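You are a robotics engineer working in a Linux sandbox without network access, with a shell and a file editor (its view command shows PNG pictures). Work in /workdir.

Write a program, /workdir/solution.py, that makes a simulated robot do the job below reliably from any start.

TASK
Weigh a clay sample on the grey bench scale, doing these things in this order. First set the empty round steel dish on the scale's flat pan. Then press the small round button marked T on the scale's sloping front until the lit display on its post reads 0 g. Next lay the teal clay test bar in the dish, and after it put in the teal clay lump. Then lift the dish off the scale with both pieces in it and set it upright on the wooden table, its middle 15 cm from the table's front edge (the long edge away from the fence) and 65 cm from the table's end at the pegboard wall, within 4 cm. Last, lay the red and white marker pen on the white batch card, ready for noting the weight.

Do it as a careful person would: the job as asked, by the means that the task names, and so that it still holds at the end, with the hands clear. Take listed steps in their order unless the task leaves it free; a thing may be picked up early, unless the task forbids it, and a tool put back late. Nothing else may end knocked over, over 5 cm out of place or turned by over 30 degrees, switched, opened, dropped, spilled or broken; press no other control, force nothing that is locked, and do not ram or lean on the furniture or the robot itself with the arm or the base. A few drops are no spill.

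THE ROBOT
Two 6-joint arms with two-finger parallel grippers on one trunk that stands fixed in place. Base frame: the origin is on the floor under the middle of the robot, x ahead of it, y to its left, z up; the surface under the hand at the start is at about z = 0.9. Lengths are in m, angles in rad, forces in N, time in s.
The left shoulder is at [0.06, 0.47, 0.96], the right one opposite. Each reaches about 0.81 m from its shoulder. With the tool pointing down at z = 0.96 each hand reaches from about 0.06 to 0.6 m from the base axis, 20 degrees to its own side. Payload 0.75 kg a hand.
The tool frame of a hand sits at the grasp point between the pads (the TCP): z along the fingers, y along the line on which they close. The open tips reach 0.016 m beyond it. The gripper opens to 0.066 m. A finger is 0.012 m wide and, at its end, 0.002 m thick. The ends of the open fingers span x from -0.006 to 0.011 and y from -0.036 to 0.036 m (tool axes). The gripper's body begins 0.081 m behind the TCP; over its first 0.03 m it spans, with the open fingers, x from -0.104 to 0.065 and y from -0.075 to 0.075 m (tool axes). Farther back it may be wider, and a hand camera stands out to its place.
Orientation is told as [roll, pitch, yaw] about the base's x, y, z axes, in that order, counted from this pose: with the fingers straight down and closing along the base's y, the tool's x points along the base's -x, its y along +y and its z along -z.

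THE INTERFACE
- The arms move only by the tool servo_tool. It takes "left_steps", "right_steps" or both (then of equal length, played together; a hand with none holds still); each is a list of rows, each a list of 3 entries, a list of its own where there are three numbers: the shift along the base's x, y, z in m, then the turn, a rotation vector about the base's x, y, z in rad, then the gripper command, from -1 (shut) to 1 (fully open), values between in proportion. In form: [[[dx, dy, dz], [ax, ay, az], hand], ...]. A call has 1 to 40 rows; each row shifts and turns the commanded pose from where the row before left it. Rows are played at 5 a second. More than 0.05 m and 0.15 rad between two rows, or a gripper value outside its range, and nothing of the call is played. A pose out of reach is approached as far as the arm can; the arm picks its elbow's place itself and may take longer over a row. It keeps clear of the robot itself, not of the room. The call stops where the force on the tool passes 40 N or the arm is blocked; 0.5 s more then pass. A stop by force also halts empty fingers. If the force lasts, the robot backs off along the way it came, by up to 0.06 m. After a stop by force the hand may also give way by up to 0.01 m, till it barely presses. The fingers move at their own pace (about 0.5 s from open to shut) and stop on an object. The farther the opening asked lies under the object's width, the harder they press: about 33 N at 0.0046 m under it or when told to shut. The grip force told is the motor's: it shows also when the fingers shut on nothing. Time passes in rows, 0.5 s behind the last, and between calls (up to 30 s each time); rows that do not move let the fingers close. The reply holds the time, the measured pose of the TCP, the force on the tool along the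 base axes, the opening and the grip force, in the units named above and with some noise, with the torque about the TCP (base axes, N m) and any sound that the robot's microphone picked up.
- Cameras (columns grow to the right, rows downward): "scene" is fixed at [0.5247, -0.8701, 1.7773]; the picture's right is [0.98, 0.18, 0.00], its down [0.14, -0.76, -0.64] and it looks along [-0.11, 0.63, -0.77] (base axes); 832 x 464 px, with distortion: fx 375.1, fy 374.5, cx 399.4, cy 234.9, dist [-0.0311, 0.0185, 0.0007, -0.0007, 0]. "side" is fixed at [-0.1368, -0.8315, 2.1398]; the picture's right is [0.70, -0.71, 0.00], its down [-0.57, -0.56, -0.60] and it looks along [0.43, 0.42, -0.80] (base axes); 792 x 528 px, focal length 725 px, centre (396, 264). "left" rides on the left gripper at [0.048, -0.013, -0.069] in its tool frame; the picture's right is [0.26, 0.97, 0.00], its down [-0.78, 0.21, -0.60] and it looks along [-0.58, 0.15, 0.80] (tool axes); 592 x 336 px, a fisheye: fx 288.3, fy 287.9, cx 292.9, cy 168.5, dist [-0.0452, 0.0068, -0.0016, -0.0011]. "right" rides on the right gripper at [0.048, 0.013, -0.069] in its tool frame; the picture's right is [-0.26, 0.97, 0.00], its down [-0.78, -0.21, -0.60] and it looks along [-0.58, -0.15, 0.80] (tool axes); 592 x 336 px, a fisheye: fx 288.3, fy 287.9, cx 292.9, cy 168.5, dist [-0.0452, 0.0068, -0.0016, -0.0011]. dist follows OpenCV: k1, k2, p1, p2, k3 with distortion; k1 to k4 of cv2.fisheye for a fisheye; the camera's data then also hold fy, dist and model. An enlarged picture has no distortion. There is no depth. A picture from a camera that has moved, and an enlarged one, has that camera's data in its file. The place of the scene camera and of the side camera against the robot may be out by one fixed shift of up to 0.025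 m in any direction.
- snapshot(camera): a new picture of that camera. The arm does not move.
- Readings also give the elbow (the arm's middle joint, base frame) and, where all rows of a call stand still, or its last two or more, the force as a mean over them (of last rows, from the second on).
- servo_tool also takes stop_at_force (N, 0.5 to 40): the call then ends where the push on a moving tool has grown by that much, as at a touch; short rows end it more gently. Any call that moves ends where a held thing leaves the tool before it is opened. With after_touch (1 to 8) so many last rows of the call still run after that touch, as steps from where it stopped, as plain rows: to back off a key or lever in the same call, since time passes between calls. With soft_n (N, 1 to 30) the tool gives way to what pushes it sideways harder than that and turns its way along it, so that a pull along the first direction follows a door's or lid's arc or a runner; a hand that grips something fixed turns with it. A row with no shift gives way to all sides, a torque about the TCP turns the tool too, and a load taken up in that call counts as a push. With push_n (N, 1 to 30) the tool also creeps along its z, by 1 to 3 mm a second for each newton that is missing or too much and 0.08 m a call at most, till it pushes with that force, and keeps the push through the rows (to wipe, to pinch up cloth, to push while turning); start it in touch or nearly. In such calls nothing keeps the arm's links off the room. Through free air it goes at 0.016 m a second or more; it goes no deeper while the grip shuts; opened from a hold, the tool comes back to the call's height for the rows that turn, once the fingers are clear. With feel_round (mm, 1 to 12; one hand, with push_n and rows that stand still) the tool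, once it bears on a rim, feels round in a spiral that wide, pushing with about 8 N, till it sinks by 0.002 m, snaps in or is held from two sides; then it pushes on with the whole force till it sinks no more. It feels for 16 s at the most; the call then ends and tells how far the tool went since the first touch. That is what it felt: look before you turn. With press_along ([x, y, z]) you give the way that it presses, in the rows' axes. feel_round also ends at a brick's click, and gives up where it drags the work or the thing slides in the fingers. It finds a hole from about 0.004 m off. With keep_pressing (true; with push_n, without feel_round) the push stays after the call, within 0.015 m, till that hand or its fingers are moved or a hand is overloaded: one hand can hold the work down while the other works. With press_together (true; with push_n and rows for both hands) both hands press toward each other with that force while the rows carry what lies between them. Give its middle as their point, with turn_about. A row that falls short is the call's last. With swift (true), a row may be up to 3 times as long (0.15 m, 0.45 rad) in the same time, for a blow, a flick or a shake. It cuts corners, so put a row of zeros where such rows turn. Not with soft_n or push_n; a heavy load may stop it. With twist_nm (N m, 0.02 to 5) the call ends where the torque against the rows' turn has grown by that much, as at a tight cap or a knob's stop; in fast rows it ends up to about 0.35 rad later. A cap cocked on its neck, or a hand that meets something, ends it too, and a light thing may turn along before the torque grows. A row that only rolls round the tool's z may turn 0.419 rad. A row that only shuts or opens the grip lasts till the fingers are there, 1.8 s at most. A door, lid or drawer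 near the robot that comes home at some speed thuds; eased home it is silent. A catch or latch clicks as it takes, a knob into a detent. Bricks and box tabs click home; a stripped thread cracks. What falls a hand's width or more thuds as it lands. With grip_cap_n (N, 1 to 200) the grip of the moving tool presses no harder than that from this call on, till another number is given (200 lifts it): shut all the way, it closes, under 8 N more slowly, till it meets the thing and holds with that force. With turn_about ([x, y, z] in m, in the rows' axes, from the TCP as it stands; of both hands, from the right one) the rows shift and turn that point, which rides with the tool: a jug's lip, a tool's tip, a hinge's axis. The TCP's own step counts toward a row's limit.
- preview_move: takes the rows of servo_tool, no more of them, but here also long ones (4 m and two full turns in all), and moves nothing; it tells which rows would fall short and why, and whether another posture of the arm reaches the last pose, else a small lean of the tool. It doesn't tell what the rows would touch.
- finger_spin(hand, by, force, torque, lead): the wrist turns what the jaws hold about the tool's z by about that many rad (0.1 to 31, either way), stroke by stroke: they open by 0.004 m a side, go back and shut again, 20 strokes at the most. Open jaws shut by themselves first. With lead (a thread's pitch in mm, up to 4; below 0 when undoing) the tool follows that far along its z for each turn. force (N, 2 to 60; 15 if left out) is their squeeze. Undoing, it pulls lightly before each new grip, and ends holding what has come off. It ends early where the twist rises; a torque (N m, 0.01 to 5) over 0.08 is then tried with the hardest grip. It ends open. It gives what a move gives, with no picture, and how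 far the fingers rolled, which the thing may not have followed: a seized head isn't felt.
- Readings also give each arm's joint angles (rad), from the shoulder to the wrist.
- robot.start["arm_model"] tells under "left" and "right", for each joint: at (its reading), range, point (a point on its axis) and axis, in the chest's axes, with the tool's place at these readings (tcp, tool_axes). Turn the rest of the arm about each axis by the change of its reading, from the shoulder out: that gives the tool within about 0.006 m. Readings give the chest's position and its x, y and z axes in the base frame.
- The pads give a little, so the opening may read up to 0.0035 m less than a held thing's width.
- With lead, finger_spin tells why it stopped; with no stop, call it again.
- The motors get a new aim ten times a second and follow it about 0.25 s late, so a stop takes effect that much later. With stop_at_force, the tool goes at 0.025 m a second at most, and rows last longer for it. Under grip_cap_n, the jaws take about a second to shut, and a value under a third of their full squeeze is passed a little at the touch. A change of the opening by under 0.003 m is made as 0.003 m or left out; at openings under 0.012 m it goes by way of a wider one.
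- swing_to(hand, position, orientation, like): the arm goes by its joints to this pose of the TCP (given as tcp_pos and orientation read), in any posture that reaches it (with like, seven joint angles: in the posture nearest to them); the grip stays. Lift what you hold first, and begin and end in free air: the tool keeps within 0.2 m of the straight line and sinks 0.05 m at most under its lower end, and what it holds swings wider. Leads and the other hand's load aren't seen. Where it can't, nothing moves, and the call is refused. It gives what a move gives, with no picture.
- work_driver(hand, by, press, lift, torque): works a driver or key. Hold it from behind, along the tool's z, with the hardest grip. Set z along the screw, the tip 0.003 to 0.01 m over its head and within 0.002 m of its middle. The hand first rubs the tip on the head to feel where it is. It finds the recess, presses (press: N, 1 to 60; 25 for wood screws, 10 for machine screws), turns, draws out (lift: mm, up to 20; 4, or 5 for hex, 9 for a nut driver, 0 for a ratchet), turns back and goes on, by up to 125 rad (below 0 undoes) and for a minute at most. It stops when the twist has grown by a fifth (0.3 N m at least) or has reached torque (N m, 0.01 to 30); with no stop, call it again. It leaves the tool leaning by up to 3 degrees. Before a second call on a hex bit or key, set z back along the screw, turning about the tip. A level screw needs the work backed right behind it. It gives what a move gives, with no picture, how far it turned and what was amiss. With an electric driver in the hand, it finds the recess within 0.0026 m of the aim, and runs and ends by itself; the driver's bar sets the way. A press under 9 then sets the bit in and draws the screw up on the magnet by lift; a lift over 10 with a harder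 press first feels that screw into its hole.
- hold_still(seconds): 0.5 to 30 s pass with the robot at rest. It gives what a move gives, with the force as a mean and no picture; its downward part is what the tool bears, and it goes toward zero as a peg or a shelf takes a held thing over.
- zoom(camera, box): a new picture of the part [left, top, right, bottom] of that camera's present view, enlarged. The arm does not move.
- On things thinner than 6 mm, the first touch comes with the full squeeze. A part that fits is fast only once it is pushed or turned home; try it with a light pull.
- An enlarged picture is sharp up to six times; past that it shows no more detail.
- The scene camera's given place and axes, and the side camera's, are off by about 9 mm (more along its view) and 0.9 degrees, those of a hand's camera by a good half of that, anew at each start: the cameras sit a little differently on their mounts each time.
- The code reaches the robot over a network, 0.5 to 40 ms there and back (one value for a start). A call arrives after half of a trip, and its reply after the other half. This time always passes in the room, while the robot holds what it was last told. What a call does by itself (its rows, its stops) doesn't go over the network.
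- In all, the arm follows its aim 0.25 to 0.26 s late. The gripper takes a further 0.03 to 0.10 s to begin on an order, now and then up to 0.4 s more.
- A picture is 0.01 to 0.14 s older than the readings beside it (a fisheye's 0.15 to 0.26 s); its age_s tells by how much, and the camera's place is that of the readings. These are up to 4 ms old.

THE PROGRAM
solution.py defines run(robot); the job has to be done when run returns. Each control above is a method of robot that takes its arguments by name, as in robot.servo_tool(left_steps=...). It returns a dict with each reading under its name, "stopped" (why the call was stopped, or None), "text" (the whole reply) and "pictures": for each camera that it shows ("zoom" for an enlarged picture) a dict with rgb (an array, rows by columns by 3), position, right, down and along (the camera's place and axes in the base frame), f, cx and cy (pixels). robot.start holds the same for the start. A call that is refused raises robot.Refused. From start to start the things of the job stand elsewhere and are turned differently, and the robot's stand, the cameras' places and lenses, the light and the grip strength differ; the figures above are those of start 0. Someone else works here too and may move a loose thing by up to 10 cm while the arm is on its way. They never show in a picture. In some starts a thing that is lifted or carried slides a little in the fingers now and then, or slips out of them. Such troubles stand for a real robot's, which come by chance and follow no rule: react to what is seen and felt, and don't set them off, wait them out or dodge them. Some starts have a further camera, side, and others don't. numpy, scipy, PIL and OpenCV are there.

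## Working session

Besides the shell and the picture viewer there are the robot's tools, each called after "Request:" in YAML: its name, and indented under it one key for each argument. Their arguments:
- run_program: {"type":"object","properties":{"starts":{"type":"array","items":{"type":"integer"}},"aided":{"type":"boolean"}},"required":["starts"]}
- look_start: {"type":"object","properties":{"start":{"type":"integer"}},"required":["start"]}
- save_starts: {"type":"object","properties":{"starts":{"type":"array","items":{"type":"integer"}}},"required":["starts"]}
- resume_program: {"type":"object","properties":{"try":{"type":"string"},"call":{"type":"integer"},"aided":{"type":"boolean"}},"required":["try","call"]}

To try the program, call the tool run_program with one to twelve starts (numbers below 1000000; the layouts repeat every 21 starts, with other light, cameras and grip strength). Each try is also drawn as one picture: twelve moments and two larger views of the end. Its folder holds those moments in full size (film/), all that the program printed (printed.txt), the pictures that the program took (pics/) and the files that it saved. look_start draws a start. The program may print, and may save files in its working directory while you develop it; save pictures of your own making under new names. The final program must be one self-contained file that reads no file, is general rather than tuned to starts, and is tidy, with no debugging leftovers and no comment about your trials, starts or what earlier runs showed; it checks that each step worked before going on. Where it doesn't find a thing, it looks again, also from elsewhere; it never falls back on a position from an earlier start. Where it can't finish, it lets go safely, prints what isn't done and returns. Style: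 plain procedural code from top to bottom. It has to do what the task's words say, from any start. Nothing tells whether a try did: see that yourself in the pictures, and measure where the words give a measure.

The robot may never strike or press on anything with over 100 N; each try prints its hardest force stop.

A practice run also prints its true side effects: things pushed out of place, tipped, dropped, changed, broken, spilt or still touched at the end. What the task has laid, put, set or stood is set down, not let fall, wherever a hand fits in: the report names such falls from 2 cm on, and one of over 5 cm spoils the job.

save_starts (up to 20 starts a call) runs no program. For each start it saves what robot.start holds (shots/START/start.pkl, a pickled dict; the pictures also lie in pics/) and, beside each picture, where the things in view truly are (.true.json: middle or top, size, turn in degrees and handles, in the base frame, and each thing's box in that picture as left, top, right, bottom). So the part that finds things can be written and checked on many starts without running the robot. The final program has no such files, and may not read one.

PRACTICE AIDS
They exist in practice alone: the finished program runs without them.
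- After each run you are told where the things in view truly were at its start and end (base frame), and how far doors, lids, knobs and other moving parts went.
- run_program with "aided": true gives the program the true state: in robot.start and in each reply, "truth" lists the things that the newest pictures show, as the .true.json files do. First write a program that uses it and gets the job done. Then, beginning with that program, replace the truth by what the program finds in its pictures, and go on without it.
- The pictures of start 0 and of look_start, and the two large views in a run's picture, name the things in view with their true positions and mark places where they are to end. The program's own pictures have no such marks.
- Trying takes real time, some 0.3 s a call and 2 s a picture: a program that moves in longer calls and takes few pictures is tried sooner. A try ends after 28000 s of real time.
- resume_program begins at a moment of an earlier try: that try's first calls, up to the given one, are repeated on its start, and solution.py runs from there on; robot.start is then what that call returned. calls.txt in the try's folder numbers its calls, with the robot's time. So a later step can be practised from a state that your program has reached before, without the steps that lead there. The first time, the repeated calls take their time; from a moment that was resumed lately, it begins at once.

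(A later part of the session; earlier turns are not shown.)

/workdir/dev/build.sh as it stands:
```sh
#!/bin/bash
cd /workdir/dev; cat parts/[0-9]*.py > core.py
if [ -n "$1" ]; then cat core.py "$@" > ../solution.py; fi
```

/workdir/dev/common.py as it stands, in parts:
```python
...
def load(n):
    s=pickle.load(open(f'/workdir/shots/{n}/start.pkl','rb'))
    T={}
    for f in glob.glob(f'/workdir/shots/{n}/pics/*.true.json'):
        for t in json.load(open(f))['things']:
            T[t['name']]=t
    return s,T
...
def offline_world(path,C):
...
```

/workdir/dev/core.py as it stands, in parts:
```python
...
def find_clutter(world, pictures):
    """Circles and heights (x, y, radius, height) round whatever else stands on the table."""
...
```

```bash
cd /workdir/dev; cat parts/55_find.py common.py rec.py exp1.py
```

```text
# ---------------------------------------------------------------- finding things in pictures

COLOURS = ("teal", "red", "white", "wood", "foreign")


def rod(x0, x1, radius):
    angles = np.linspace(0, 2 * np.pi, 12, endpoint=False)
    return np.array([(x, radius * np.cos(a), radius * np.sin(a)) for x in (x0, x1) for a in angles])


def corners(half):
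    return np.array(list(itertools.product((-1, 1), repeat=3))) * half


# Each thing as convex parts of one colour, in its own frame.
SHAPES = {"bar": [("teal", corners(HALF_SIZE["bar"]))],
          "lump": [("teal", unit(pose_grid(*[[-1, -0.35, 0.35, 1]] * 3)) * HALF_SIZE["lump"])],
          "pen": [("red", rod(0.019, 0.0675, 0.009)), ("white", rod(-0.057, 0.018, 0.008)),
                  ("red", rod(-0.0675, -0.058, 0.008))],
          "card": [("white", corners(HALF_SIZE["card"]))]}


def clear_of_robot(world, picture):
    """The pixels of a picture that the arms do not cover."""
    if "clear" not in picture["cache"]:
        covered = np.zeros(picture["rgb"].shape[:2], np.uint8)
        for hand, motors in picture["arms"].items():
            tcp, axes, elbow = arm_pose(hand, motors + joint_offsets(world, hand))
            balls = hand_balls(picture["widths"][hand])
            centres, radii = tcp + balls[:, :3] @ axes.T, balls[:, 3] + 0.001
            if hand != picture["camera"]:
                links = outline([[SHOULDER[hand], elbow, tcp - TOOL_LENGTH * axes[:, 2]]], 0.03)[0]
                centres, radii = np.r_[centres, links], np.r_[radii + 0.012, np.full(len(links), 0.06)]
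            distances = np.linalg.norm(centres - picture["position"], axis=1)
            for pixel, radius, distance in zip(project(picture, centres), radii, distances):
                if pixel[0] > -999 and distance > radius + 0.014:
                    cv2.circle(covered, (int(pixel[0]), int(pixel[1])), int(picture["f"] * radius / distance), 1, -1)
        picture["cache"]["clear"] = (~shrunk(grown(covered, 9), 7)).astype(np.float32)
    return picture["cache"]["clear"]


def colour_masks(world, picture):
    """One layer for each of COLOURS, judged against the wood as that camera sees it."""
    if "colours" not in picture["cache"]:
        image = cv2.GaussianBlur(picture["rgb"].astype(np.float32), (0, 0), 0.8)
        wood = world["wood"][picture["camera"]]
        warm, purple = np.moveaxis(chroma(image) - wood[:2], -1, 0)
        level = image.mean(-1) / wood[2]
        teal = (warm < -0.2) & (warm > -0.7) & (purple < -0.27 - warm) & (purple < 0.09) & (level > 0.22) & (level < 0.85)
        red = (purple > 0.35) & (warm > 0.1)
        white = (warm < -0.15) & (purple > 0.04) & (level > 0.85)
        bare = (np.abs(warm) < 0.12) & (np.abs(purple) < 0.08) & (level > 0.4)
        foreign = ((warm < -0.18) & (level < 0.85)) | (level < 0.2) | (np.abs(purple) > 0.25)
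        picture["cache"]["colours"] = np.dstack([teal, red, white, bare, foreign]).astype(np.uint8) * 255
    return picture["cache"]["colours"]


def in_sight(world, picture, points):
    """Which points a picture shows well, with nothing known in front of them."""
    eye = picture["position"]
    seen = sample(clear_of_robot(world, picture), project(picture, points)) > 0.5
    if picture["camera"] in SHOULDER:
        seen &= np.linalg.norm(points[..., :2] - eye[:2], axis=-1) < 2.5 * (eye[2] - points[..., 2])
    seen[seen] = ~hidden_by_scale(eye, points[seen], world["scale"], 0.0)
    return seen


def plane_colours(world, picture, grid):
    """The colours that a picture shows on a plane grid, and where it shows the plane at all."""
    seen = in_sight(world, picture, grid)
    if world["dish"] is not None:
        dish = world["dish"]
        at_rim = hit_plane(picture["position"], grid - picture["position"], dish[2] + DISH_HEIGHT)
        through, inside = [np.linalg.norm(p[..., :2] - dish[:2], axis=-1) for p in (at_rim, grid)]
        seen &= (through < DISH_RIM) == (inside < DISH_FLOOR)
    masks, pixels = colour_masks(world, picture), project(picture, grid)
    return {name: sample(masks[..., k].copy(), pixels) / np.float32(255) * seen for k, name in enumerate(COLOURS)}, seen


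def fused_colours(world, pictures, grid):
    """The share of the pictures that show each colour on a plane grid, and how many see each cell."""
    total, count = {name: 0 for name in COLOURS}, 0
    for picture in pictures:
        colours, seen = plane_colours(world, picture, grid)
        total, count = {name: total[name] + colours[name] for name in COLOURS}, count + seen.astype(np.float32)
    return {name: total[name] / np.maximum(count, 1) for name in COLOURS}, count


def silhouette(points, eye, grid):
    """The cells of a plane grid that a convex body covers as seen from an eye."""
    cells = (hit_plane(eye, points - eye, grid[0, 0, 2]) - grid[0, 0])[:, 1::-1] / (grid[1, 0, 0] - grid[0, 0, 0])
    mask = np.zeros(grid.shape[:2], np.uint8)
    cv2.fillConvexPoly(mask, cv2.convexHull(np.round(cells * 16).astype(np.int32)), 1, shift=4)
    return mask


def fit_shape(world, pictures, name, pose):
    """Fits a thing's silhouettes near a guess. Gives its pose, their overlap and the share seen of it."""
    size = HALF_SIZE[name][0] + 0.05
    grid = plane_grid(pose[:2] - size, pose[:2] + size, 0.001, pose[2])
    views = []
    for picture in pictures:
        colours, seen = plane_colours(world, picture, grid)
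        eye = picture["position"]
        if name == "lump" and world["bar"] is not None:
            seen &= ~grown(silhouette(posed(world["bar"], SHAPES["bar"][0][1]), eye, grid), 7)
        if seen.mean() > 0.2:
            views.append((eye, seen, [(colours[colour] * seen, part) for colour, part in SHAPES[name]]))
    gains = [(eye, (2 * hits - seen).astype(np.float32), part) for eye, seen, parts in views for hits, part in parts]

    def score(poses):
        return np.array([sum(cv2.sumElems(gain * silhouette(posed(p, part), eye, grid))[0] for eye, gain, part in gains)
                         for p in poses])

    if not views:
        return pose, 0.0, 0.0
    pose, _ = best_near(score, pose, [0.004, 0.004, 0, 0.4 if name == "lump" else 0.12], 5)
    common, either, share = 0, 1, 0
    for eye, seen, parts in views:
        masks = [silhouette(posed(pose, part), eye, grid) > 0 for _, part in parts]
        whole = np.any(masks, 0)
        around = grown(whole, 21) & ~grown(whole, 5)
        share = max(share, seen[whole].mean())
        common += np.array([hits[mask].sum() for (hits, _), mask in zip(parts, masks)])
        either += np.array([seen[mask].sum() for mask in masks]) + parts[0][0][around].sum()
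    return pose, (common / either)[:2].min(), share


def shape_guesses(world, pictures, name, low, high, floor):
    """The likeliest poses of a thing that lies at a height within a rectangle, by its footprint."""
    step = 0.003
    grid = plane_grid(np.array(low) - 0.06, np.array(high) + 0.06, step, floor + HALF_SIZE[name][2])
    colours, count = fused_colours(world, pictures, grid)
    known = np.minimum(count, 1)
    patch, above = plane_grid((-0.09, -0.09), (0.091, 0.091), step, 0.0), 1e3 * UP
    yaws = np.radians([0] if name == "lump" else np.arange(0, 360 if name == "pen" else 180, 12))
    scores = []
    for yaw in yaws:
        masks = [silhouette(part @ about(2, yaw).T, above, patch).astype(np.float32) for _, part in SHAPES[name]]
        whole = np.any(masks, 0)
        ring = (grown(whole, 11) & ~grown(whole, 5)).astype(np.float32)
        score = sum(cv2.filter2D(2 * colours[colour] - known, -1, mask) for (colour, _), mask in zip(SHAPES[name], masks))
        scores.append((score - 0.5 * cv2.filter2D(colours[SHAPES[name][0][0]], -1, ring)) / whole.sum())
    score = np.where(((grid[..., :2] >= low) & (grid[..., :2] <= high)).all(-1), np.max(scores, 0), -1)
    if name == "lump" and world["bar"] is not None:
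        score[thing_distance("bar", world["bar"], grid) < 0.008] = -1
    guesses = []
    while score.max() > -0.1 and score.max() != 0 and len(guesses) < 3:
        cell = np.unravel_index(score.argmax(), score.shape)
        guesses.append(np.r_[grid[cell], yaws[np.argmax([s[cell] for s in scores])]])
        score[np.linalg.norm(grid - grid[cell], axis=-1) < 0.05] = -1
    return guesses


def search_areas(world, near, radius):
    """Rectangles, with their heights, of the table, the pan and the dish in which to look."""
    pan = from_scale(world["scale"], [0, 0, PAN_TOP])
    areas = [(np.array([world["front"], world["end"] - TABLE_LENGTH]) + 0.01,
              np.array([world["front"] + TABLE_DEPTH - 0.03, world["end"] - 0.07]), TABLE_Z),
             (pan[:2] - [0.11, 0.15], pan[:2] + [0.11, 0.15], pan[2])]
    if near is not None:
        areas = [(np.maximum(low, near[:2] - radius), np.minimum(high, near[:2] + radius), z) for low, high, z in areas]
    return [(low, high, z) for low, high, z in areas if (low < high).all()]


def in_dish(world, name):
    return (world["dish"] is not None and world[name] is not None and abs(world[name][2] - world["dish"][2]) < 0.05
            and np.linalg.norm(world[name][:2] - world["dish"][:2]) < DISH_FLOOR - 0.01)


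def find_shape(world, pictures, name, near=None, radius=0.14):
    """The pose (x, y, z, yaw) of the bar, lump, pen or card, or None."""
    found = []
    for low, high, floor in search_areas(world, near, radius)[:1 if name == "card" else 2]:
        for guess in shape_guesses(world, pictures, name, low, high, floor):
            if scale_distance(world["scale"], guess[:3]) > 0:
                sharp = sorted(pictures, key=lambda p: np.linalg.norm(p["position"] - guess[:3]) / p["f"])
                sharp = [p for p in sharp if in_sight(world, p, posed(guess, corners(HALF_SIZE[name]) / 2)).mean() > 0.4]
                found.append(fit_shape(world, sharp[:3], name, guess))
    world["debug"] = sorted([round(f[1], 2) for f in found])[::-1][:2]
    found = [(overlap, pose) for pose, overlap, share in found if overlap > 0.55 and share > 0.55]
    return max(found, key=lambda f: f[0])[1] if found else None


def dish_score(world, pictures, bases, width):
    """How well the circles of the rim and the floor lie on edges, for many places of the dish."""
    angles = np.linspace(0, 2 * np.pi, 32 if len(bases) > 500 else 90, endpoint=False)
    outward = np.stack([np.cos(angles), np.sin(angles), 0 * angles], 1)
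    circles = np.r_[DISH_RIM * outward + DISH_HEIGHT * UP, (DISH_FLOOR - 0.001) * outward[::2] + 0.001 * UP]
    tangents = np.cross(UP, np.r_[outward, outward[::2]])
    total, count = np.zeros(len(bases)), np.zeros(len(bases))
    for picture in pictures:
        shown = np.flatnonzero(in_picture(picture, project(picture, bases), -0.3 * picture["f"]))
        if picture["camera"] in SHOULDER:
            shown = shown[np.linalg.norm(bases[shown] - picture["position"], axis=1) < 0.5]
        if len(shown):
            points = bases[shown, None] + circles
            distance = np.median(np.linalg.norm(bases[shown] - picture["position"], axis=1))
            blur = np.clip(np.round(width * picture["f"] / distance), 1, 5)
            seen = in_sight(world, picture, points)
            total[shown] += (edge_fit(picture, points, tangents, blur) * seen).mean(-1)
            count[shown] += seen.mean(-1)
    return total / (np.maximum(count, 0.6) + 1e-9)


def find_dish(world, pictures, near=None, radius=0.14):
    """The middle of the upright dish's base, or None."""
    found = []
    for low, high, floor in search_areas(world, near, radius):
        bases = plane_grid(low, high, 0.007, floor).reshape(-1, 3)
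        bases = bases[scale_distance(world["scale"], bases + 0.06 * UP) > 0.05]
        scores = dish_score(world, pictures, bases, 0.004) if len(bases) else []
        for _ in range(4 if len(bases) else 0):
            base = bases[scores.argmax()]
            scores[np.linalg.norm(bases - base, axis=1) < 0.02] = -1
            for width in (0.002, 0.0008):
                base, fit = best_near(lambda b: dish_score(world, pictures, b, width), base, [width, width, 0], 2)
            found.append((fit, base))
    world["debug"] = sorted(found, key=lambda f: -f[0])
    fit, base = max(found, key=lambda f: f[0], default=(0, None))
    return base if fit > 0.2 else None


def table_edges(world, pictures):
    """The x of the table's front edge and the y of its end at the wall; None where not seen."""
    grid = plane_grid((0.08, -0.6), (0.85, 1.25), 0.003, TABLE_Z)
    edges = []
    for axis, inward, span in ((0, 1, (0.1, 0.45)), (1, -1, (0.5, 1.2))):
        places = grid[:, 0, 0] if axis == 0 else grid[0, :, 1]
        step, count = np.zeros(len(places)), np.zeros(len(places))
        for picture in pictures:
            colours, seen = plane_colours(world, picture, grid)
            wood, seen = np.moveaxis(colours["wood"], axis, 0), np.moveaxis(seen, axis, 0)
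            over_table = (inward * (picture["position"][axis] - places) > 0)[:, None]
            for gap in (1, 2, 4, 8):
                both = np.roll(seen, gap, 0) & np.roll(seen, -gap, 0)
                weight = both * np.where(over_table, 1.0, 0.2)
                step += (inward * (np.roll(wood, -gap, 0) - np.roll(wood, gap, 0)) * weight).sum(1)
                count += weight.sum(1)
        score = np.where((places > span[0]) & (places < span[1]), step / (count + 200), 0)
        edges.append(places[score.argmax()] if score.max() > 0.2 else None)
        world["debug" + str(axis)] = score.max()
    return edges


def find_clutter(world, pictures):
    """Circles and heights (x, y, radius, height) round whatever else stands on the table."""
    low, high, _ = search_areas(world, None, 0)[0]
    grid = plane_grid(low + 0.02, high, 0.004, TABLE_Z + 0.025)
    colours, count = fused_colours(world, pictures, grid)
    other = shrunk(grown(colours["foreign"] > 0.6, 5), 5) & (room_distance(dict(world, clutter=[]), grid, ["table"]) > 0.035)
    if world["dish"] is not None:
        other &= np.linalg.norm(grid - world["dish"], axis=-1) > DISH_RIM
    contours, _ = cv2.findContours(shrunk(other, 4).astype(np.uint8), cv2.RETR_EXTERNAL, cv2.CHAIN_APPROX_NONE)
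    circles = [cv2.minEnclosingCircle(contour) for contour in contours if cv2.contourArea(contour) > 12]
    return [(*grid[int(row), int(column), :2], min(0.004 * radius + 0.012, 0.08), 0.085) for (column, row), radius in circles]


import pickle, json, glob, numpy as np, cv2, os
def load(n):
    s=pickle.load(open(f'/workdir/shots/{n}/start.pkl','rb'))
    T={}
    for f in glob.glob(f'/workdir/shots/{n}/pics/*.true.json'):
        for t in json.load(open(f))['things']:
            T[t['name']]=t
    return s,T
def sheet(ims,cols,path,scale=1.0):
    h=max(i.shape[0] for i in ims); w=max(i.shape[1] for i in ims)
    rows=(len(ims)+cols-1)//cols
    S=np.zeros((rows*h,cols*w,3),np.uint8)
    for k,i in enumerate(ims):
        if i.ndim==2: i=np.dstack([i]*3)
        S[(k//cols)*h:(k//cols)*h+i.shape[0],(k%cols)*w:(k%cols)*w+i.shape[1]]=i
    if scale!=1: S=cv2.resize(S,None,fx=scale,fy=scale,interpolation=cv2.INTER_AREA)
    cv2.imwrite(path,S[:,:,::-1])
def project(p,P):
    P=np.asarray(P,float); d=P-p['position']
    x=d@p['right']; y=d@p['down']; z=d@p['along']
    m=p.get('model'); fy=p.get('fy',p['f'])
    if m=='fisheye':
        r=np.hypot(x,y)+1e-12; th=np.arctan2(r,z); k=p['dist']
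        td=th*(1+k[0]*th**2+k[1]*th**4+k[2]*th**6+k[3]*th**8)
        a,b=x/r*td,y/r*td
    else:
        a,b=x/z,y/z
        if m=='radial':
            k1,k2,p1,p2,k3=p['dist']; r2=a*a+b*b; g=1+k1*r2+k2*r2*r2+k3*r2**3
            a,b=a*g+2*p1*a*b+p2*(r2+2*a*a), b*g+p1*(r2+2*b*b)+2*p2*a*b
    return np.stack([p['cx']+p['f']*a,p['cy']+fy*b],-1)
def ortho(p,x0,x1,y0,y1,res,z=0.9):
    X,Y=np.meshgrid(np.arange(x0,x1,res),np.arange(y0,y1,res),indexing='ij')
    P=np.stack([X,Y,np.full_like(X,z)],-1); uv=(project(p,P)-0.5*0).astype(np.float32)
    ok=((P-p['position'])@p['along']>0.01)
    uv[~ok]=-10
    return cv2.remap(p['rgb'],uv[...,0],uv[...,1],cv2.INTER_LINEAR)
np.set_printoptions(precision=3,suppress=True,linewidth=200)
def read_log(path):
    log=pickle.load(open(path+'/log.pkl','rb'))
    for n,kw,r in log:
        for p in r['pictures'].values(): p['rgb']=cv2.imdecode(p['rgb'],1)
    return log
def log_pictures(log,C):
    out=[]; last=log[0][2]
    for i,(n,kw,r) in enumerate(log):
        if 'left_joint angles' in r: last=r
        for k,p in r['pictures'].items():
            cam=kw['camera'] if k=='zoom' else k
            out.append(dict(p,camera=cam,told=(p['position'],C.camera_axes(p)),joints=C.read_joints(last,cam) if cam in C.SHOULDER else None,cache={},arms={h:C.read_joints(last,h) for h in C.SHOULDER},widths={h:last[h+'_width'] for h in C.SHOULDER},call=i,kind=n,reply=last,truth={t['name']:t for t in r.get('truth',[])}))
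    return out
def offline_world(path,C):
    n=int(path.split('start')[1]); log=read_log(path); P=log_pictures(log,C); T=load(n%21)[1]; cal=pickle.load(open(path+'/cal.pkl','rb'))
    P=[C.corrected(p,cal) for p in P]
    w=dict(calibration=cal,scale=np.r_[T['bench scale pan']['top'][:2],0],dish=None,bar=None,lump=None,pen=None,card=None,clutter=[])
    S=[p for p in P if p['kind']=='snapshot']
    for p in S: C.table_wood(p,w['scale'],0.5 if p['camera'] in C.SHOULDER else 3)
    w['wood']={c:np.median([np.r_[p['cache']['wood']] for p in S if p['camera']==c and p['cache']['wood']],0) for c in {p['camera'] for p in S}}
    w['scale'],_=C.refine_scale([p for p in S if p['camera'] not in C.SHOULDER],w['scale'],0.008)
    w['front'],w['end']=C.table_edges(w,S)
    return w,S,P,T


# ---- development only
import pickle, time, sys
class Recorder:
    def __init__(self, robot):
        self.robot=robot; self.start=robot.start; self.Refused=robot.Refused; self.log=[('start',{},self.slim(robot.start))]
    def slim(self,r):
        r=dict(r); r.pop('text',None)
        r['pictures']={k:dict(p,rgb=cv2.imencode('.png',p['rgb'])[1]) for k,p in r.get('pictures',{}).items()}
        return r
    def __getattr__(self,name):
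        def call(**kw):
            r=getattr(self.robot,name)(**kw); self.log.append((name,kw,self.slim(r)))
            if r.get('stopped'): print('   [call %d stopped: %s]'%(len(self.log)-1,r['stopped']))
            for k,v in r.items():
                if 'reach' in k or 'sound' in k or 'heard' in k: print('   [call %d %s: %s]'%(len(self.log)-1,k,v))
            return r
        return call
    def save(self): pickle.dump(self.log,open('log.pkl','wb'))
np.set_printoptions(precision=3,suppress=True,linewidth=200)
def run(robot):
    robot=Recorder(robot)
    try:
        T={t['name']:t for t in robot.start['truth']}
        world=dict(robot=robot,reply=robot.start,calibration=np.zeros(36),opening={'left':OPEN,'right':OPEN},clutter=[],end=0.65)
        world['fixed']={c:tagged(world,p,c) for c,p in robot.start['pictures'].items() if c not in SHOULDER}
        world['scale']=max((search_scale(p) for p in world['fixed'].values()),key=lambda f:f[1])[0]
        for h in SHOULDER: travel(world,h,*park_pose(world,h))
        for c in world['fixed']: snapshot(world,c)
        for c in world['fixed']:
            close_up(world,c,np.array(T['steel parts dish']['centre']),0.15)
            close_up(world,c,np.array(T['clay test bar']['centre'])+[0,-0.08,0],0.22)
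            close_up(world,c,np.array(T['bench scale']['centre']),0.3)
        for h in SHOULDER:
            print(h,[len(survey_pictures(world,h,[pose])) for pose in SURVEY_POSES],travel(world,h,*park_pose(world,h)))
    finally: robot.save()
```

View /workdir/start0/pics/000_scene.png

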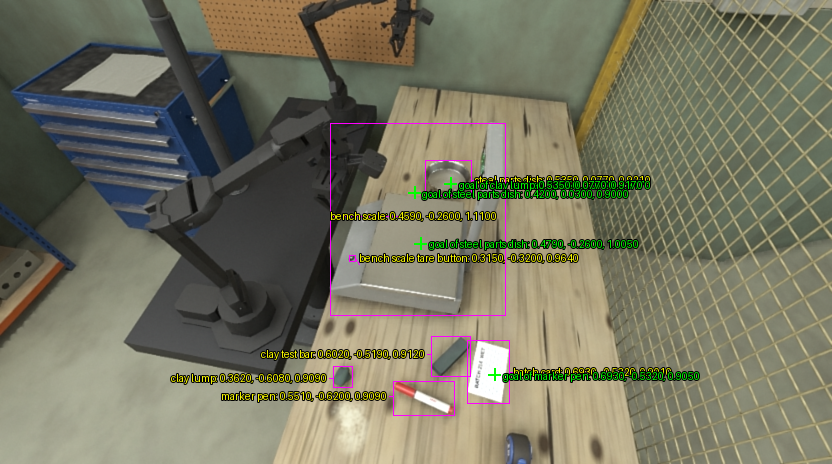

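```bash
cd /workdir/dev; cat > t40.py <<'E'
from common import *
for n in range(21):
    s,T=load(n)
    f=lambda k,key='centre': np.round(T[k][key][:2],3) if k in T else None
    tb=T['side table']['top']
    print(n,'pan',f('bench scale pan','top'),'dish',f('steel parts dish'),'bar',f('clay test bar'),round(T['clay test bar'].get('turn',T['clay test bar'].get('turn_deg',0))),'lump',f('clay lump'),'pen',f('marker pen'),'card',f('batch card'),'goal',np.round([tb[0]-0.365+0.15,tb[1]+0.8-0.65],3), 'side' in s['pictures'])
s,T=load(0)
for k,v in T.items(): print(k,{a:b for a,b in v.items() if a not in('name','box')})
E
python t40.py
```

```text
Traceback (most recent call last):
  File "/workdir/dev/t40.py", line 5, in <module>
    tb=T['side table']['top']
       ~^^^^^^^^^^^^^^
KeyError: 'side table'
```

```bash
cd /workdir/dev; ls ../shots | tr '\n' ' '; cat > t40.py <<'E'
from common import *
s,T=load(0)
for k,v in T.items(): print(k,{a:b for a,b in v.items() if a not in('name','box')})
for n in sorted(int(k) for k in os.listdir('/workdir/shots')):
    s,T=load(n)
    if 'side table' in T: print(n,T['side table'])
E
python t40.py | head -30; ls ../runs; ls ../runs/006_start2; cat ../runs/006_start2/printed.txt | tail -30
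```

```text
0 1 10 11 12 13 14 15 16 17 18 19 2 20 21 22 23 24 25 26 27 28 29 3 30 31 32 33 34 35 36 37 38 39 4 5 6 7 8 9 steel parts dish {'centre': [0.535, 0.077, 0.921], 'size': [0.15, 0.146, 0.042], 'yaw': -141.0, 'tilt': 0, 'foot_top_z': [0.9, 0.942]}
bench scale pan {'top': [0.479, -0.26, 1.005], 'size': [0.296, 0.22], 'yaw': -90.0}
bench scale tare button {'centre': [0.315, -0.32, 0.964], 'handles': [[0.315, -0.32, 0.966]], 'moves': 'slides', 'axis': [0.51, 0.0, -0.86], 'now': -0.0, 'shut_open': [0.0, 0.002]}
clay test bar {'centre': [0.602, -0.519, 0.912], 'size': [0.1, 0.03, 0.025], 'yaw': 53.0, 'tilt': 0, 'foot_top_z': [0.9, 0.925]}
clay lump {'centre': [0.362, -0.608, 0.909], 'size': [0.045, 0.038, 0.028], 'yaw': -121.0, 'tilt': 22, 'foot_top_z': [0.886, 0.932]}
marker pen {'centre': [0.551, -0.62, 0.909], 'size': [0.135, 0.02, 0.018], 'yaw': 166.0, 'tilt': 0, 'foot_top_z': [0.9, 0.918]}
batch card {'centre': [0.693, -0.532, 0.901], 'size': [0.127, 0.076, 0.002], 'yaw': 83.0, 'tilt': 0, 'foot_top_z': [0.9, 0.902]}
bench scale {'centre': [0.459, -0.26, 1.11], 'size': [0.32, 0.36, 0.42], 'yaw': -90.0, 'tilt': 0, 'foot_top_z': [0.9, 1.32]}
1 {'name': 'side table', 'top': [0.585, 0.03, 0.9], 'size': [1.59, 0.7], 'yaw': -90.0, 'box': [-8, -65, 518, 287]}
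2 {'name': 'side table', 'top': [0.585, 0.03, 0.9], 'size': [1.59, 0.7], 'yaw': -90.0, 'box': [-10, -84, 504, 284]}
4 {'name': 'side table', 'top': [0.635, 0.08, 0.9], 'size': [1.59, 0.7], 'yaw': -90.0, 'box': [-10, -78, 472, 293]}
6 {'name': 'side table', 'top': [0.635, 0.13, 0.9], 'size': [1.59, 0.7], 'yaw': -90.0, 'box': [-7, -50, 462, 313]}
10 {'name': 'side table', 'top': [0.585, 0.13, 0.9], 'size': [1.59, 0.7], 'yaw': -90.0, 'box': [-9, -85, 462, 300]}
18 {'name': 'side table', 'top': [0.585, 0.13, 0.9], 'size': [1.59, 0.7], 'yaw': -90.0, 'box': [-8, -79, 477, 305]}
19 {'name': 'side table', 'top': [0.635, 0.18, 0.9], 'size': [1.59, 0.7], 'yaw': -90.0, 'box': [-8, -17, 547, 280]}
20 {'name': 'side table', 'top': [0.635, -0.02, 0.9], 'size': [1.59, 0.7], 'yaw': -90.0, 'box': [-8, -48, 489, 301]}
21 {'name': 'side table', 'top': [0.635, -0.12, 0.9], 'size': [1.59, 0.7], 'yaw': -90.0, 'box': [-8, -89, 440, 310]}
24 {'name': 'side table', 'top': [0.585, 0.13, 0.9], 'size': [1.59, 0.7], 'yaw': -90.0, 'box': [-9, -72, 541, 276]}
27 {'name': 'side table', 'top': [0.635, 0.13, 0.9], 'size': [1.59, 0.7], 'yaw': -90.0, 'box': [-7, -53, 471, 312]}
29 {'name': 'side table', 'top': [0.585, 0.18, 0.9], 'size': [1.59, 0.7], 'yaw': -90.0, 'box': [-9, -88, 511, 287]}
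34 {'name': 'side table', 'top': [0.585, 0.13, 0.9], 'size': [1.59, 0.7], 'yaw': -90.0, 'box': [-9, -70, 542, 276]}
35 {'name': 'side table', 'top': [0.585, 0.03, 0.9], 'size': [1.59, 0.7], 'yaw': -90.0, 'box': [-8, -98, 527, 283]}
36 {'name': 'side table', 'top': [0.585, 0.18, 0.9], 'size': [1.59, 0.7], 'yaw': -90.0, 'box': [-5, 6, 590, 270]}
37 {'name': 'side table', 'top': [0.685, 0.13, 0.9], 'size': [1.59, 0.7], 'yaw': -90.0, 'box': [-7, -78, 453, 318]}
003_start8
004_start2
005_start0
005_start1
005_start10
005_start12
005_start15
005_start20
005_start22
005_start3
005_start30
005_start37
005_start4
005_start5
006_start11
006_start13
006_start14
006_start16
006_start17
006_start18
006_start19
006_start2
006_start6
006_start7
006_start8
006_start9
007_start0
cal.pkl
calls.txt
film
film.png
log.pkl
matches.pkl
pics
printed.txt
solution.py
left [1, 1, 1, 1, 1, 1, 1, 1] True
right [1, 1, 1, 1, 1, 1, 1, 1] True
```

```bash
cd /workdir/dev; rm -f cal2.pkl m4.pkl reg2.pkl; export OMP_NUM_THREADS=1 OPENBLAS_NUM_THREADS=1; ./build.sh; cat t28.py; cat > t41.py <<'E'
from common import *
import core as C, sys
from multiprocessing import Pool
def one(path):
    w,S,P,T=offline_world(path,C); n=int(path.split('start')[1])
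    g=lambda k:np.r_[T[k]['centre'],np.radians(T[k]['yaw'])]
    L=dict(scale=np.r_[T['bench scale pan']['top'][:2],0],dish=np.r_[T['steel parts dish']['centre'][:2],0.9],bar=g('clay test bar'),lump=g('clay lump'),pen=g('marker pen'),card=g('batch card'))
    L['front']=round((w['front']-0.02)/0.05)*0.05+0.02; L['end']=round((w['end']-0.03)/0.05)*0.05+0.03
    w.update({k:L[k] for k in('dish','bar','lump','pen','card')})
    L['clutter']=C.find_clutter(w,S); L['lumptilt']=T['clay lump']['tilt']; L['lumpsize']=T['clay lump']['size']
    return n%21,L
if __name__=='__main__':
    with Pool(2) as p: R=dict(p.map(one,sorted(glob.glob('/workdir/runs/00[56]_*'))))
    pickle.dump(R,open('layouts.pkl','wb'))
    for n in sorted(R):
        L=R[n]; f=lambda k:np.round(L[k][:2],2)
        print(n,'pan',f('scale'),'dish',f('dish'),'goal',np.round([L['front']+0.15,L['end']-0.65],2),'bar',f('bar'),'lump',np.round(L['lump'][:3],3),L['lumptilt'],'pen',f('pen'),'card',f('card'),np.round(L['clutter'],2).tolist())
E
time python t41.py
```

```text
from common import *
import core as C, time, sys
from multiprocessing import Pool
cv2.setNumThreads(1); np.set_printoptions(precision=0)
NAMES=dict(bar='clay test bar',lump='clay lump',pen='marker pen',card='batch card',dish='steel parts dish')
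TAB={}
def f(path):
    n=int(path.split('start')[1]); log=read_log(path); P=log_pictures(log,C); T=load(n)[1]; cal=pickle.load(open(path+'/cal.pkl','rb'))
    P=[C.corrected(p,cal) for p in P]; t=time.time()
    w=dict(calibration=cal,scale=np.r_[T['bench scale pan']['top'][:2],0],dish=None,bar=None,lump=None,pen=None,card=None,clutter=[])
    S=[p for p in P if p['kind']=='snapshot']
    for p in S: C.table_wood(p,w['scale'],0.5 if p['camera'] in C.SHOULDER else 3)
    w['wood']={c:np.median([np.r_[p['cache']['wood']] for p in S if p['camera']==c and p['cache']['wood']],0) for c in {p['camera'] for p in S}}
    w['scale'],_=C.refine_scale([p for p in S if p['camera'] not in C.SHOULDER],w['scale'],0.008)
    t0=time.time(); w['front'],w['end']=C.table_edges(w,S); out=['%.3f %.3f'%(w['front'] or 0,w['end'] or 0)]; t1=time.time()
    w['dish']=C.find_dish(w,S); t2=time.time()
    out+=['dish',(w['dish'][:2]-T[NAMES['dish']]['centre'][:2])*1000 if w['dish'] is not None else None,'%.2f/%.2f'%(w['debug'][0][0],max(f for f,b in w['debug'] if np.linalg.norm(b-w['debug'][0][1])>0.03))]
    for k in ('bar','lump','pen','card'):
        w[k]=C.find_shape(w,S,k); tr=T[NAMES[k]]; m=360 if k=='pen' else 180
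        out+=[k,None if w[k] is None else np.r_[(w[k][:2]-tr['centre'][:2])*1000,(np.degrees(w[k][3])-tr['yaw']+m/2)%m-m/2],*w['debug']]
    t3=time.time(); out+=[np.array(C.find_clutter(w,S))[...,:3].ravel()*100]
    print(n,*out,flush=True)
Pool(2).map(f,sorted(glob.glob('/workdir/runs/%s_*'%sys.argv[1])),1)
0 pan [ 0.48 -0.26] dish [0.54 0.08] goal [0.42 0.03] bar [ 0.6  -0.52] lump [ 0.362 -0.608  0.909] 22 pen [ 0.55 -0.62] card [ 0.69 -0.53] [[0.76, -0.7, 0.04, 0.08]]
1 pan [ 0.54 -0.11] dish [0.63 0.26] goal [0.37 0.18] bar [ 0.54 -0.37] lump [ 0.375 -0.33   0.909] 22 pen [ 0.45 -0.51] card [ 0.79 -0.43] [[0.82, -0.54, 0.04, 0.08]]
2 pan [ 0.51 -0.22] dish [0.55 0.14] goal [0.37 0.18] bar [ 0.57 -0.45] lump [ 0.37  -0.484  0.909] 22 pen [ 0.41 -0.57] card [ 0.73 -0.53] [[0.79, -0.67, 0.07, 0.08]]
3 pan [ 0.51 -0.11] dish [0.66 0.27] goal [0.37 0.28] bar [ 0.55 -0.37] lump [ 0.47  -0.329  0.909] 22 pen [ 0.42 -0.5 ] card [ 0.74 -0.41] [[0.78, -0.54, 0.04, 0.08]]
4 pan [ 0.67 -0.06] dish [0.73 0.31] goal [0.42 0.23] bar [ 0.67 -0.3 ] lump [ 0.525 -0.34   0.909] 22 pen [ 0.59 -0.52] card [ 0.81 -0.38] [[0.94, -0.51, 0.05, 0.08]]
5 pan [ 0.59 -0.16] dish [0.66 0.18] goal [0.42 0.13] bar [ 0.64 -0.42] lump [ 0.471 -0.379  0.909] 22 pen [ 0.64 -0.52] card [ 0.8  -0.44] [[0.88, -0.62, 0.06, 0.08]]
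6 pan [ 0.56 -0.07] dish [0.6  0.26] goal [0.42 0.28] bar [ 0.55 -0.35] lump [ 0.396 -0.327  0.909] 22 pen [ 0.49 -0.49] card [ 0.78 -0.33] [[0.82, -0.5, 0.05, 0.08]]
7 pan [ 0.61 -0.01] dish [0.74 0.25] goal [0.37 0.28] bar [ 0.58 -0.24] lump [ 0.487 -0.372  0.909] 22 pen [ 0.59 -0.46] card [ 0.77 -0.36] [[0.88, -0.45, 0.05, 0.08]]
8 pan [ 0.51 -0.07] dish [0.55 0.27] goal [0.37 0.33] bar [ 0.52 -0.3 ] lump [ 0.458 -0.293  0.909] 22 pen [ 0.56 -0.43] card [ 0.68 -0.34] [[0.77, -0.51, 0.04, 0.08]]
9 pan [ 0.51 -0.07] dish [0.62 0.27] goal [0.37 0.18] bar [ 0.49 -0.29] lump [ 0.382 -0.298  0.909] 22 pen [ 0.49 -0.52] card [ 0.64 -0.48] [[0.78, -0.5, 0.04, 0.08]]
10 pan [ 0.57 -0.01] dish [0.72 0.36] goal [0.37 0.28] bar [ 0.56 -0.29] lump [ 0.46  -0.226  0.909] 22 pen [ 0.56 -0.42] card [ 0.71 -0.32] [[0.84, -0.48, 0.06, 0.08]]
11 pan [ 0.56 -0.12] dish [0.64 0.16] goal [0.42 0.23] bar [ 0.56 -0.37] lump [ 0.333 -0.329  0.909] 22 pen [ 0.69 -0.43] card [ 0.82 -0.42] [[0.85, -0.57, 0.03, 0.08], [0.82, -0.56, 0.03, 0.08]]
12 pan [0.51 0.03] dish [0.55 0.35] goal [0.37 0.28] bar [ 0.39 -0.22] lump [ 0.413 -0.328  0.909] 22 pen [ 0.55 -0.36] card [ 0.78 -0.21] [[0.78, -0.4, 0.04, 0.08]]
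13 pan [ 0.56 -0.01] dish [0.68 0.28] goal [0.37 0.28] bar [ 0.56 -0.27] lump [ 0.438 -0.274  0.909] 22 pen [ 0.6  -0.44] card [ 0.77 -0.27] [[0.83, -0.45, 0.05, 0.08]]
14 pan [ 0.65 -0.11] dish [0.66 0.23] goal [0.37 0.18] bar [ 0.63 -0.34] lump [ 0.517 -0.46   0.909] 22 pen [ 0.63 -0.52] card [ 0.72 -0.46] [[0.91, -0.53, 0.03, 0.08]]
15 pan [0.45 0.04] dish [0.47 0.45] goal [0.37 0.33] bar [ 0.46 -0.24] lump [ 0.316 -0.195  0.909] 22 pen [ 0.4  -0.38] card [ 0.65 -0.23] [[0.72, -0.41, 0.03, 0.08]]
16 pan [ 0.61 -0.04] dish [0.76 0.23] goal [0.47 0.28] bar [ 0.64 -0.39] lump [ 0.428 -0.275  0.909] 22 pen [ 0.53 -0.47] card [ 0.8  -0.37] [[0.9, -0.48, 0.07, 0.08]]
17 pan [ 0.62 -0.06] dish [0.76 0.32] goal [0.42 0.23] bar [ 0.58 -0.4 ] lump [ 0.543 -0.275  0.909] 22 pen [ 0.7 -0.5] card [ 0.8  -0.32] [[0.9, -0.49, 0.04, 0.08]]
18 pan [ 0.58 -0.01] dish [0.73 0.33] goal [0.37 0.28] bar [ 0.58 -0.23] lump [ 0.481 -0.243  0.909] 22 pen [ 0.47 -0.39] card [ 0.76 -0.34] [[0.86, -0.45, 0.04, 0.08]]
19 pan [ 0.56 -0.15] dish [0.59 0.18] goal [0.42 0.33] bar [ 0.52 -0.38] lump [ 0.339 -0.397  0.909] 22 pen [ 0.44 -0.53] card [ 0.71 -0.53] [[0.82, -0.57, 0.04, 0.08]]
20 pan [ 0.56 -0.28] dish [0.68 0.06] goal [0.42 0.13] bar [ 0.56 -0.57] lump [ 0.427 -0.569  0.909] 22 pen [ 0.48 -0.69] card [ 0.68 -0.65] [[0.84, -0.71, 0.03, 0.08]]
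real	0m55.502s
user	1m42.435s
sys	0m5.804s
```

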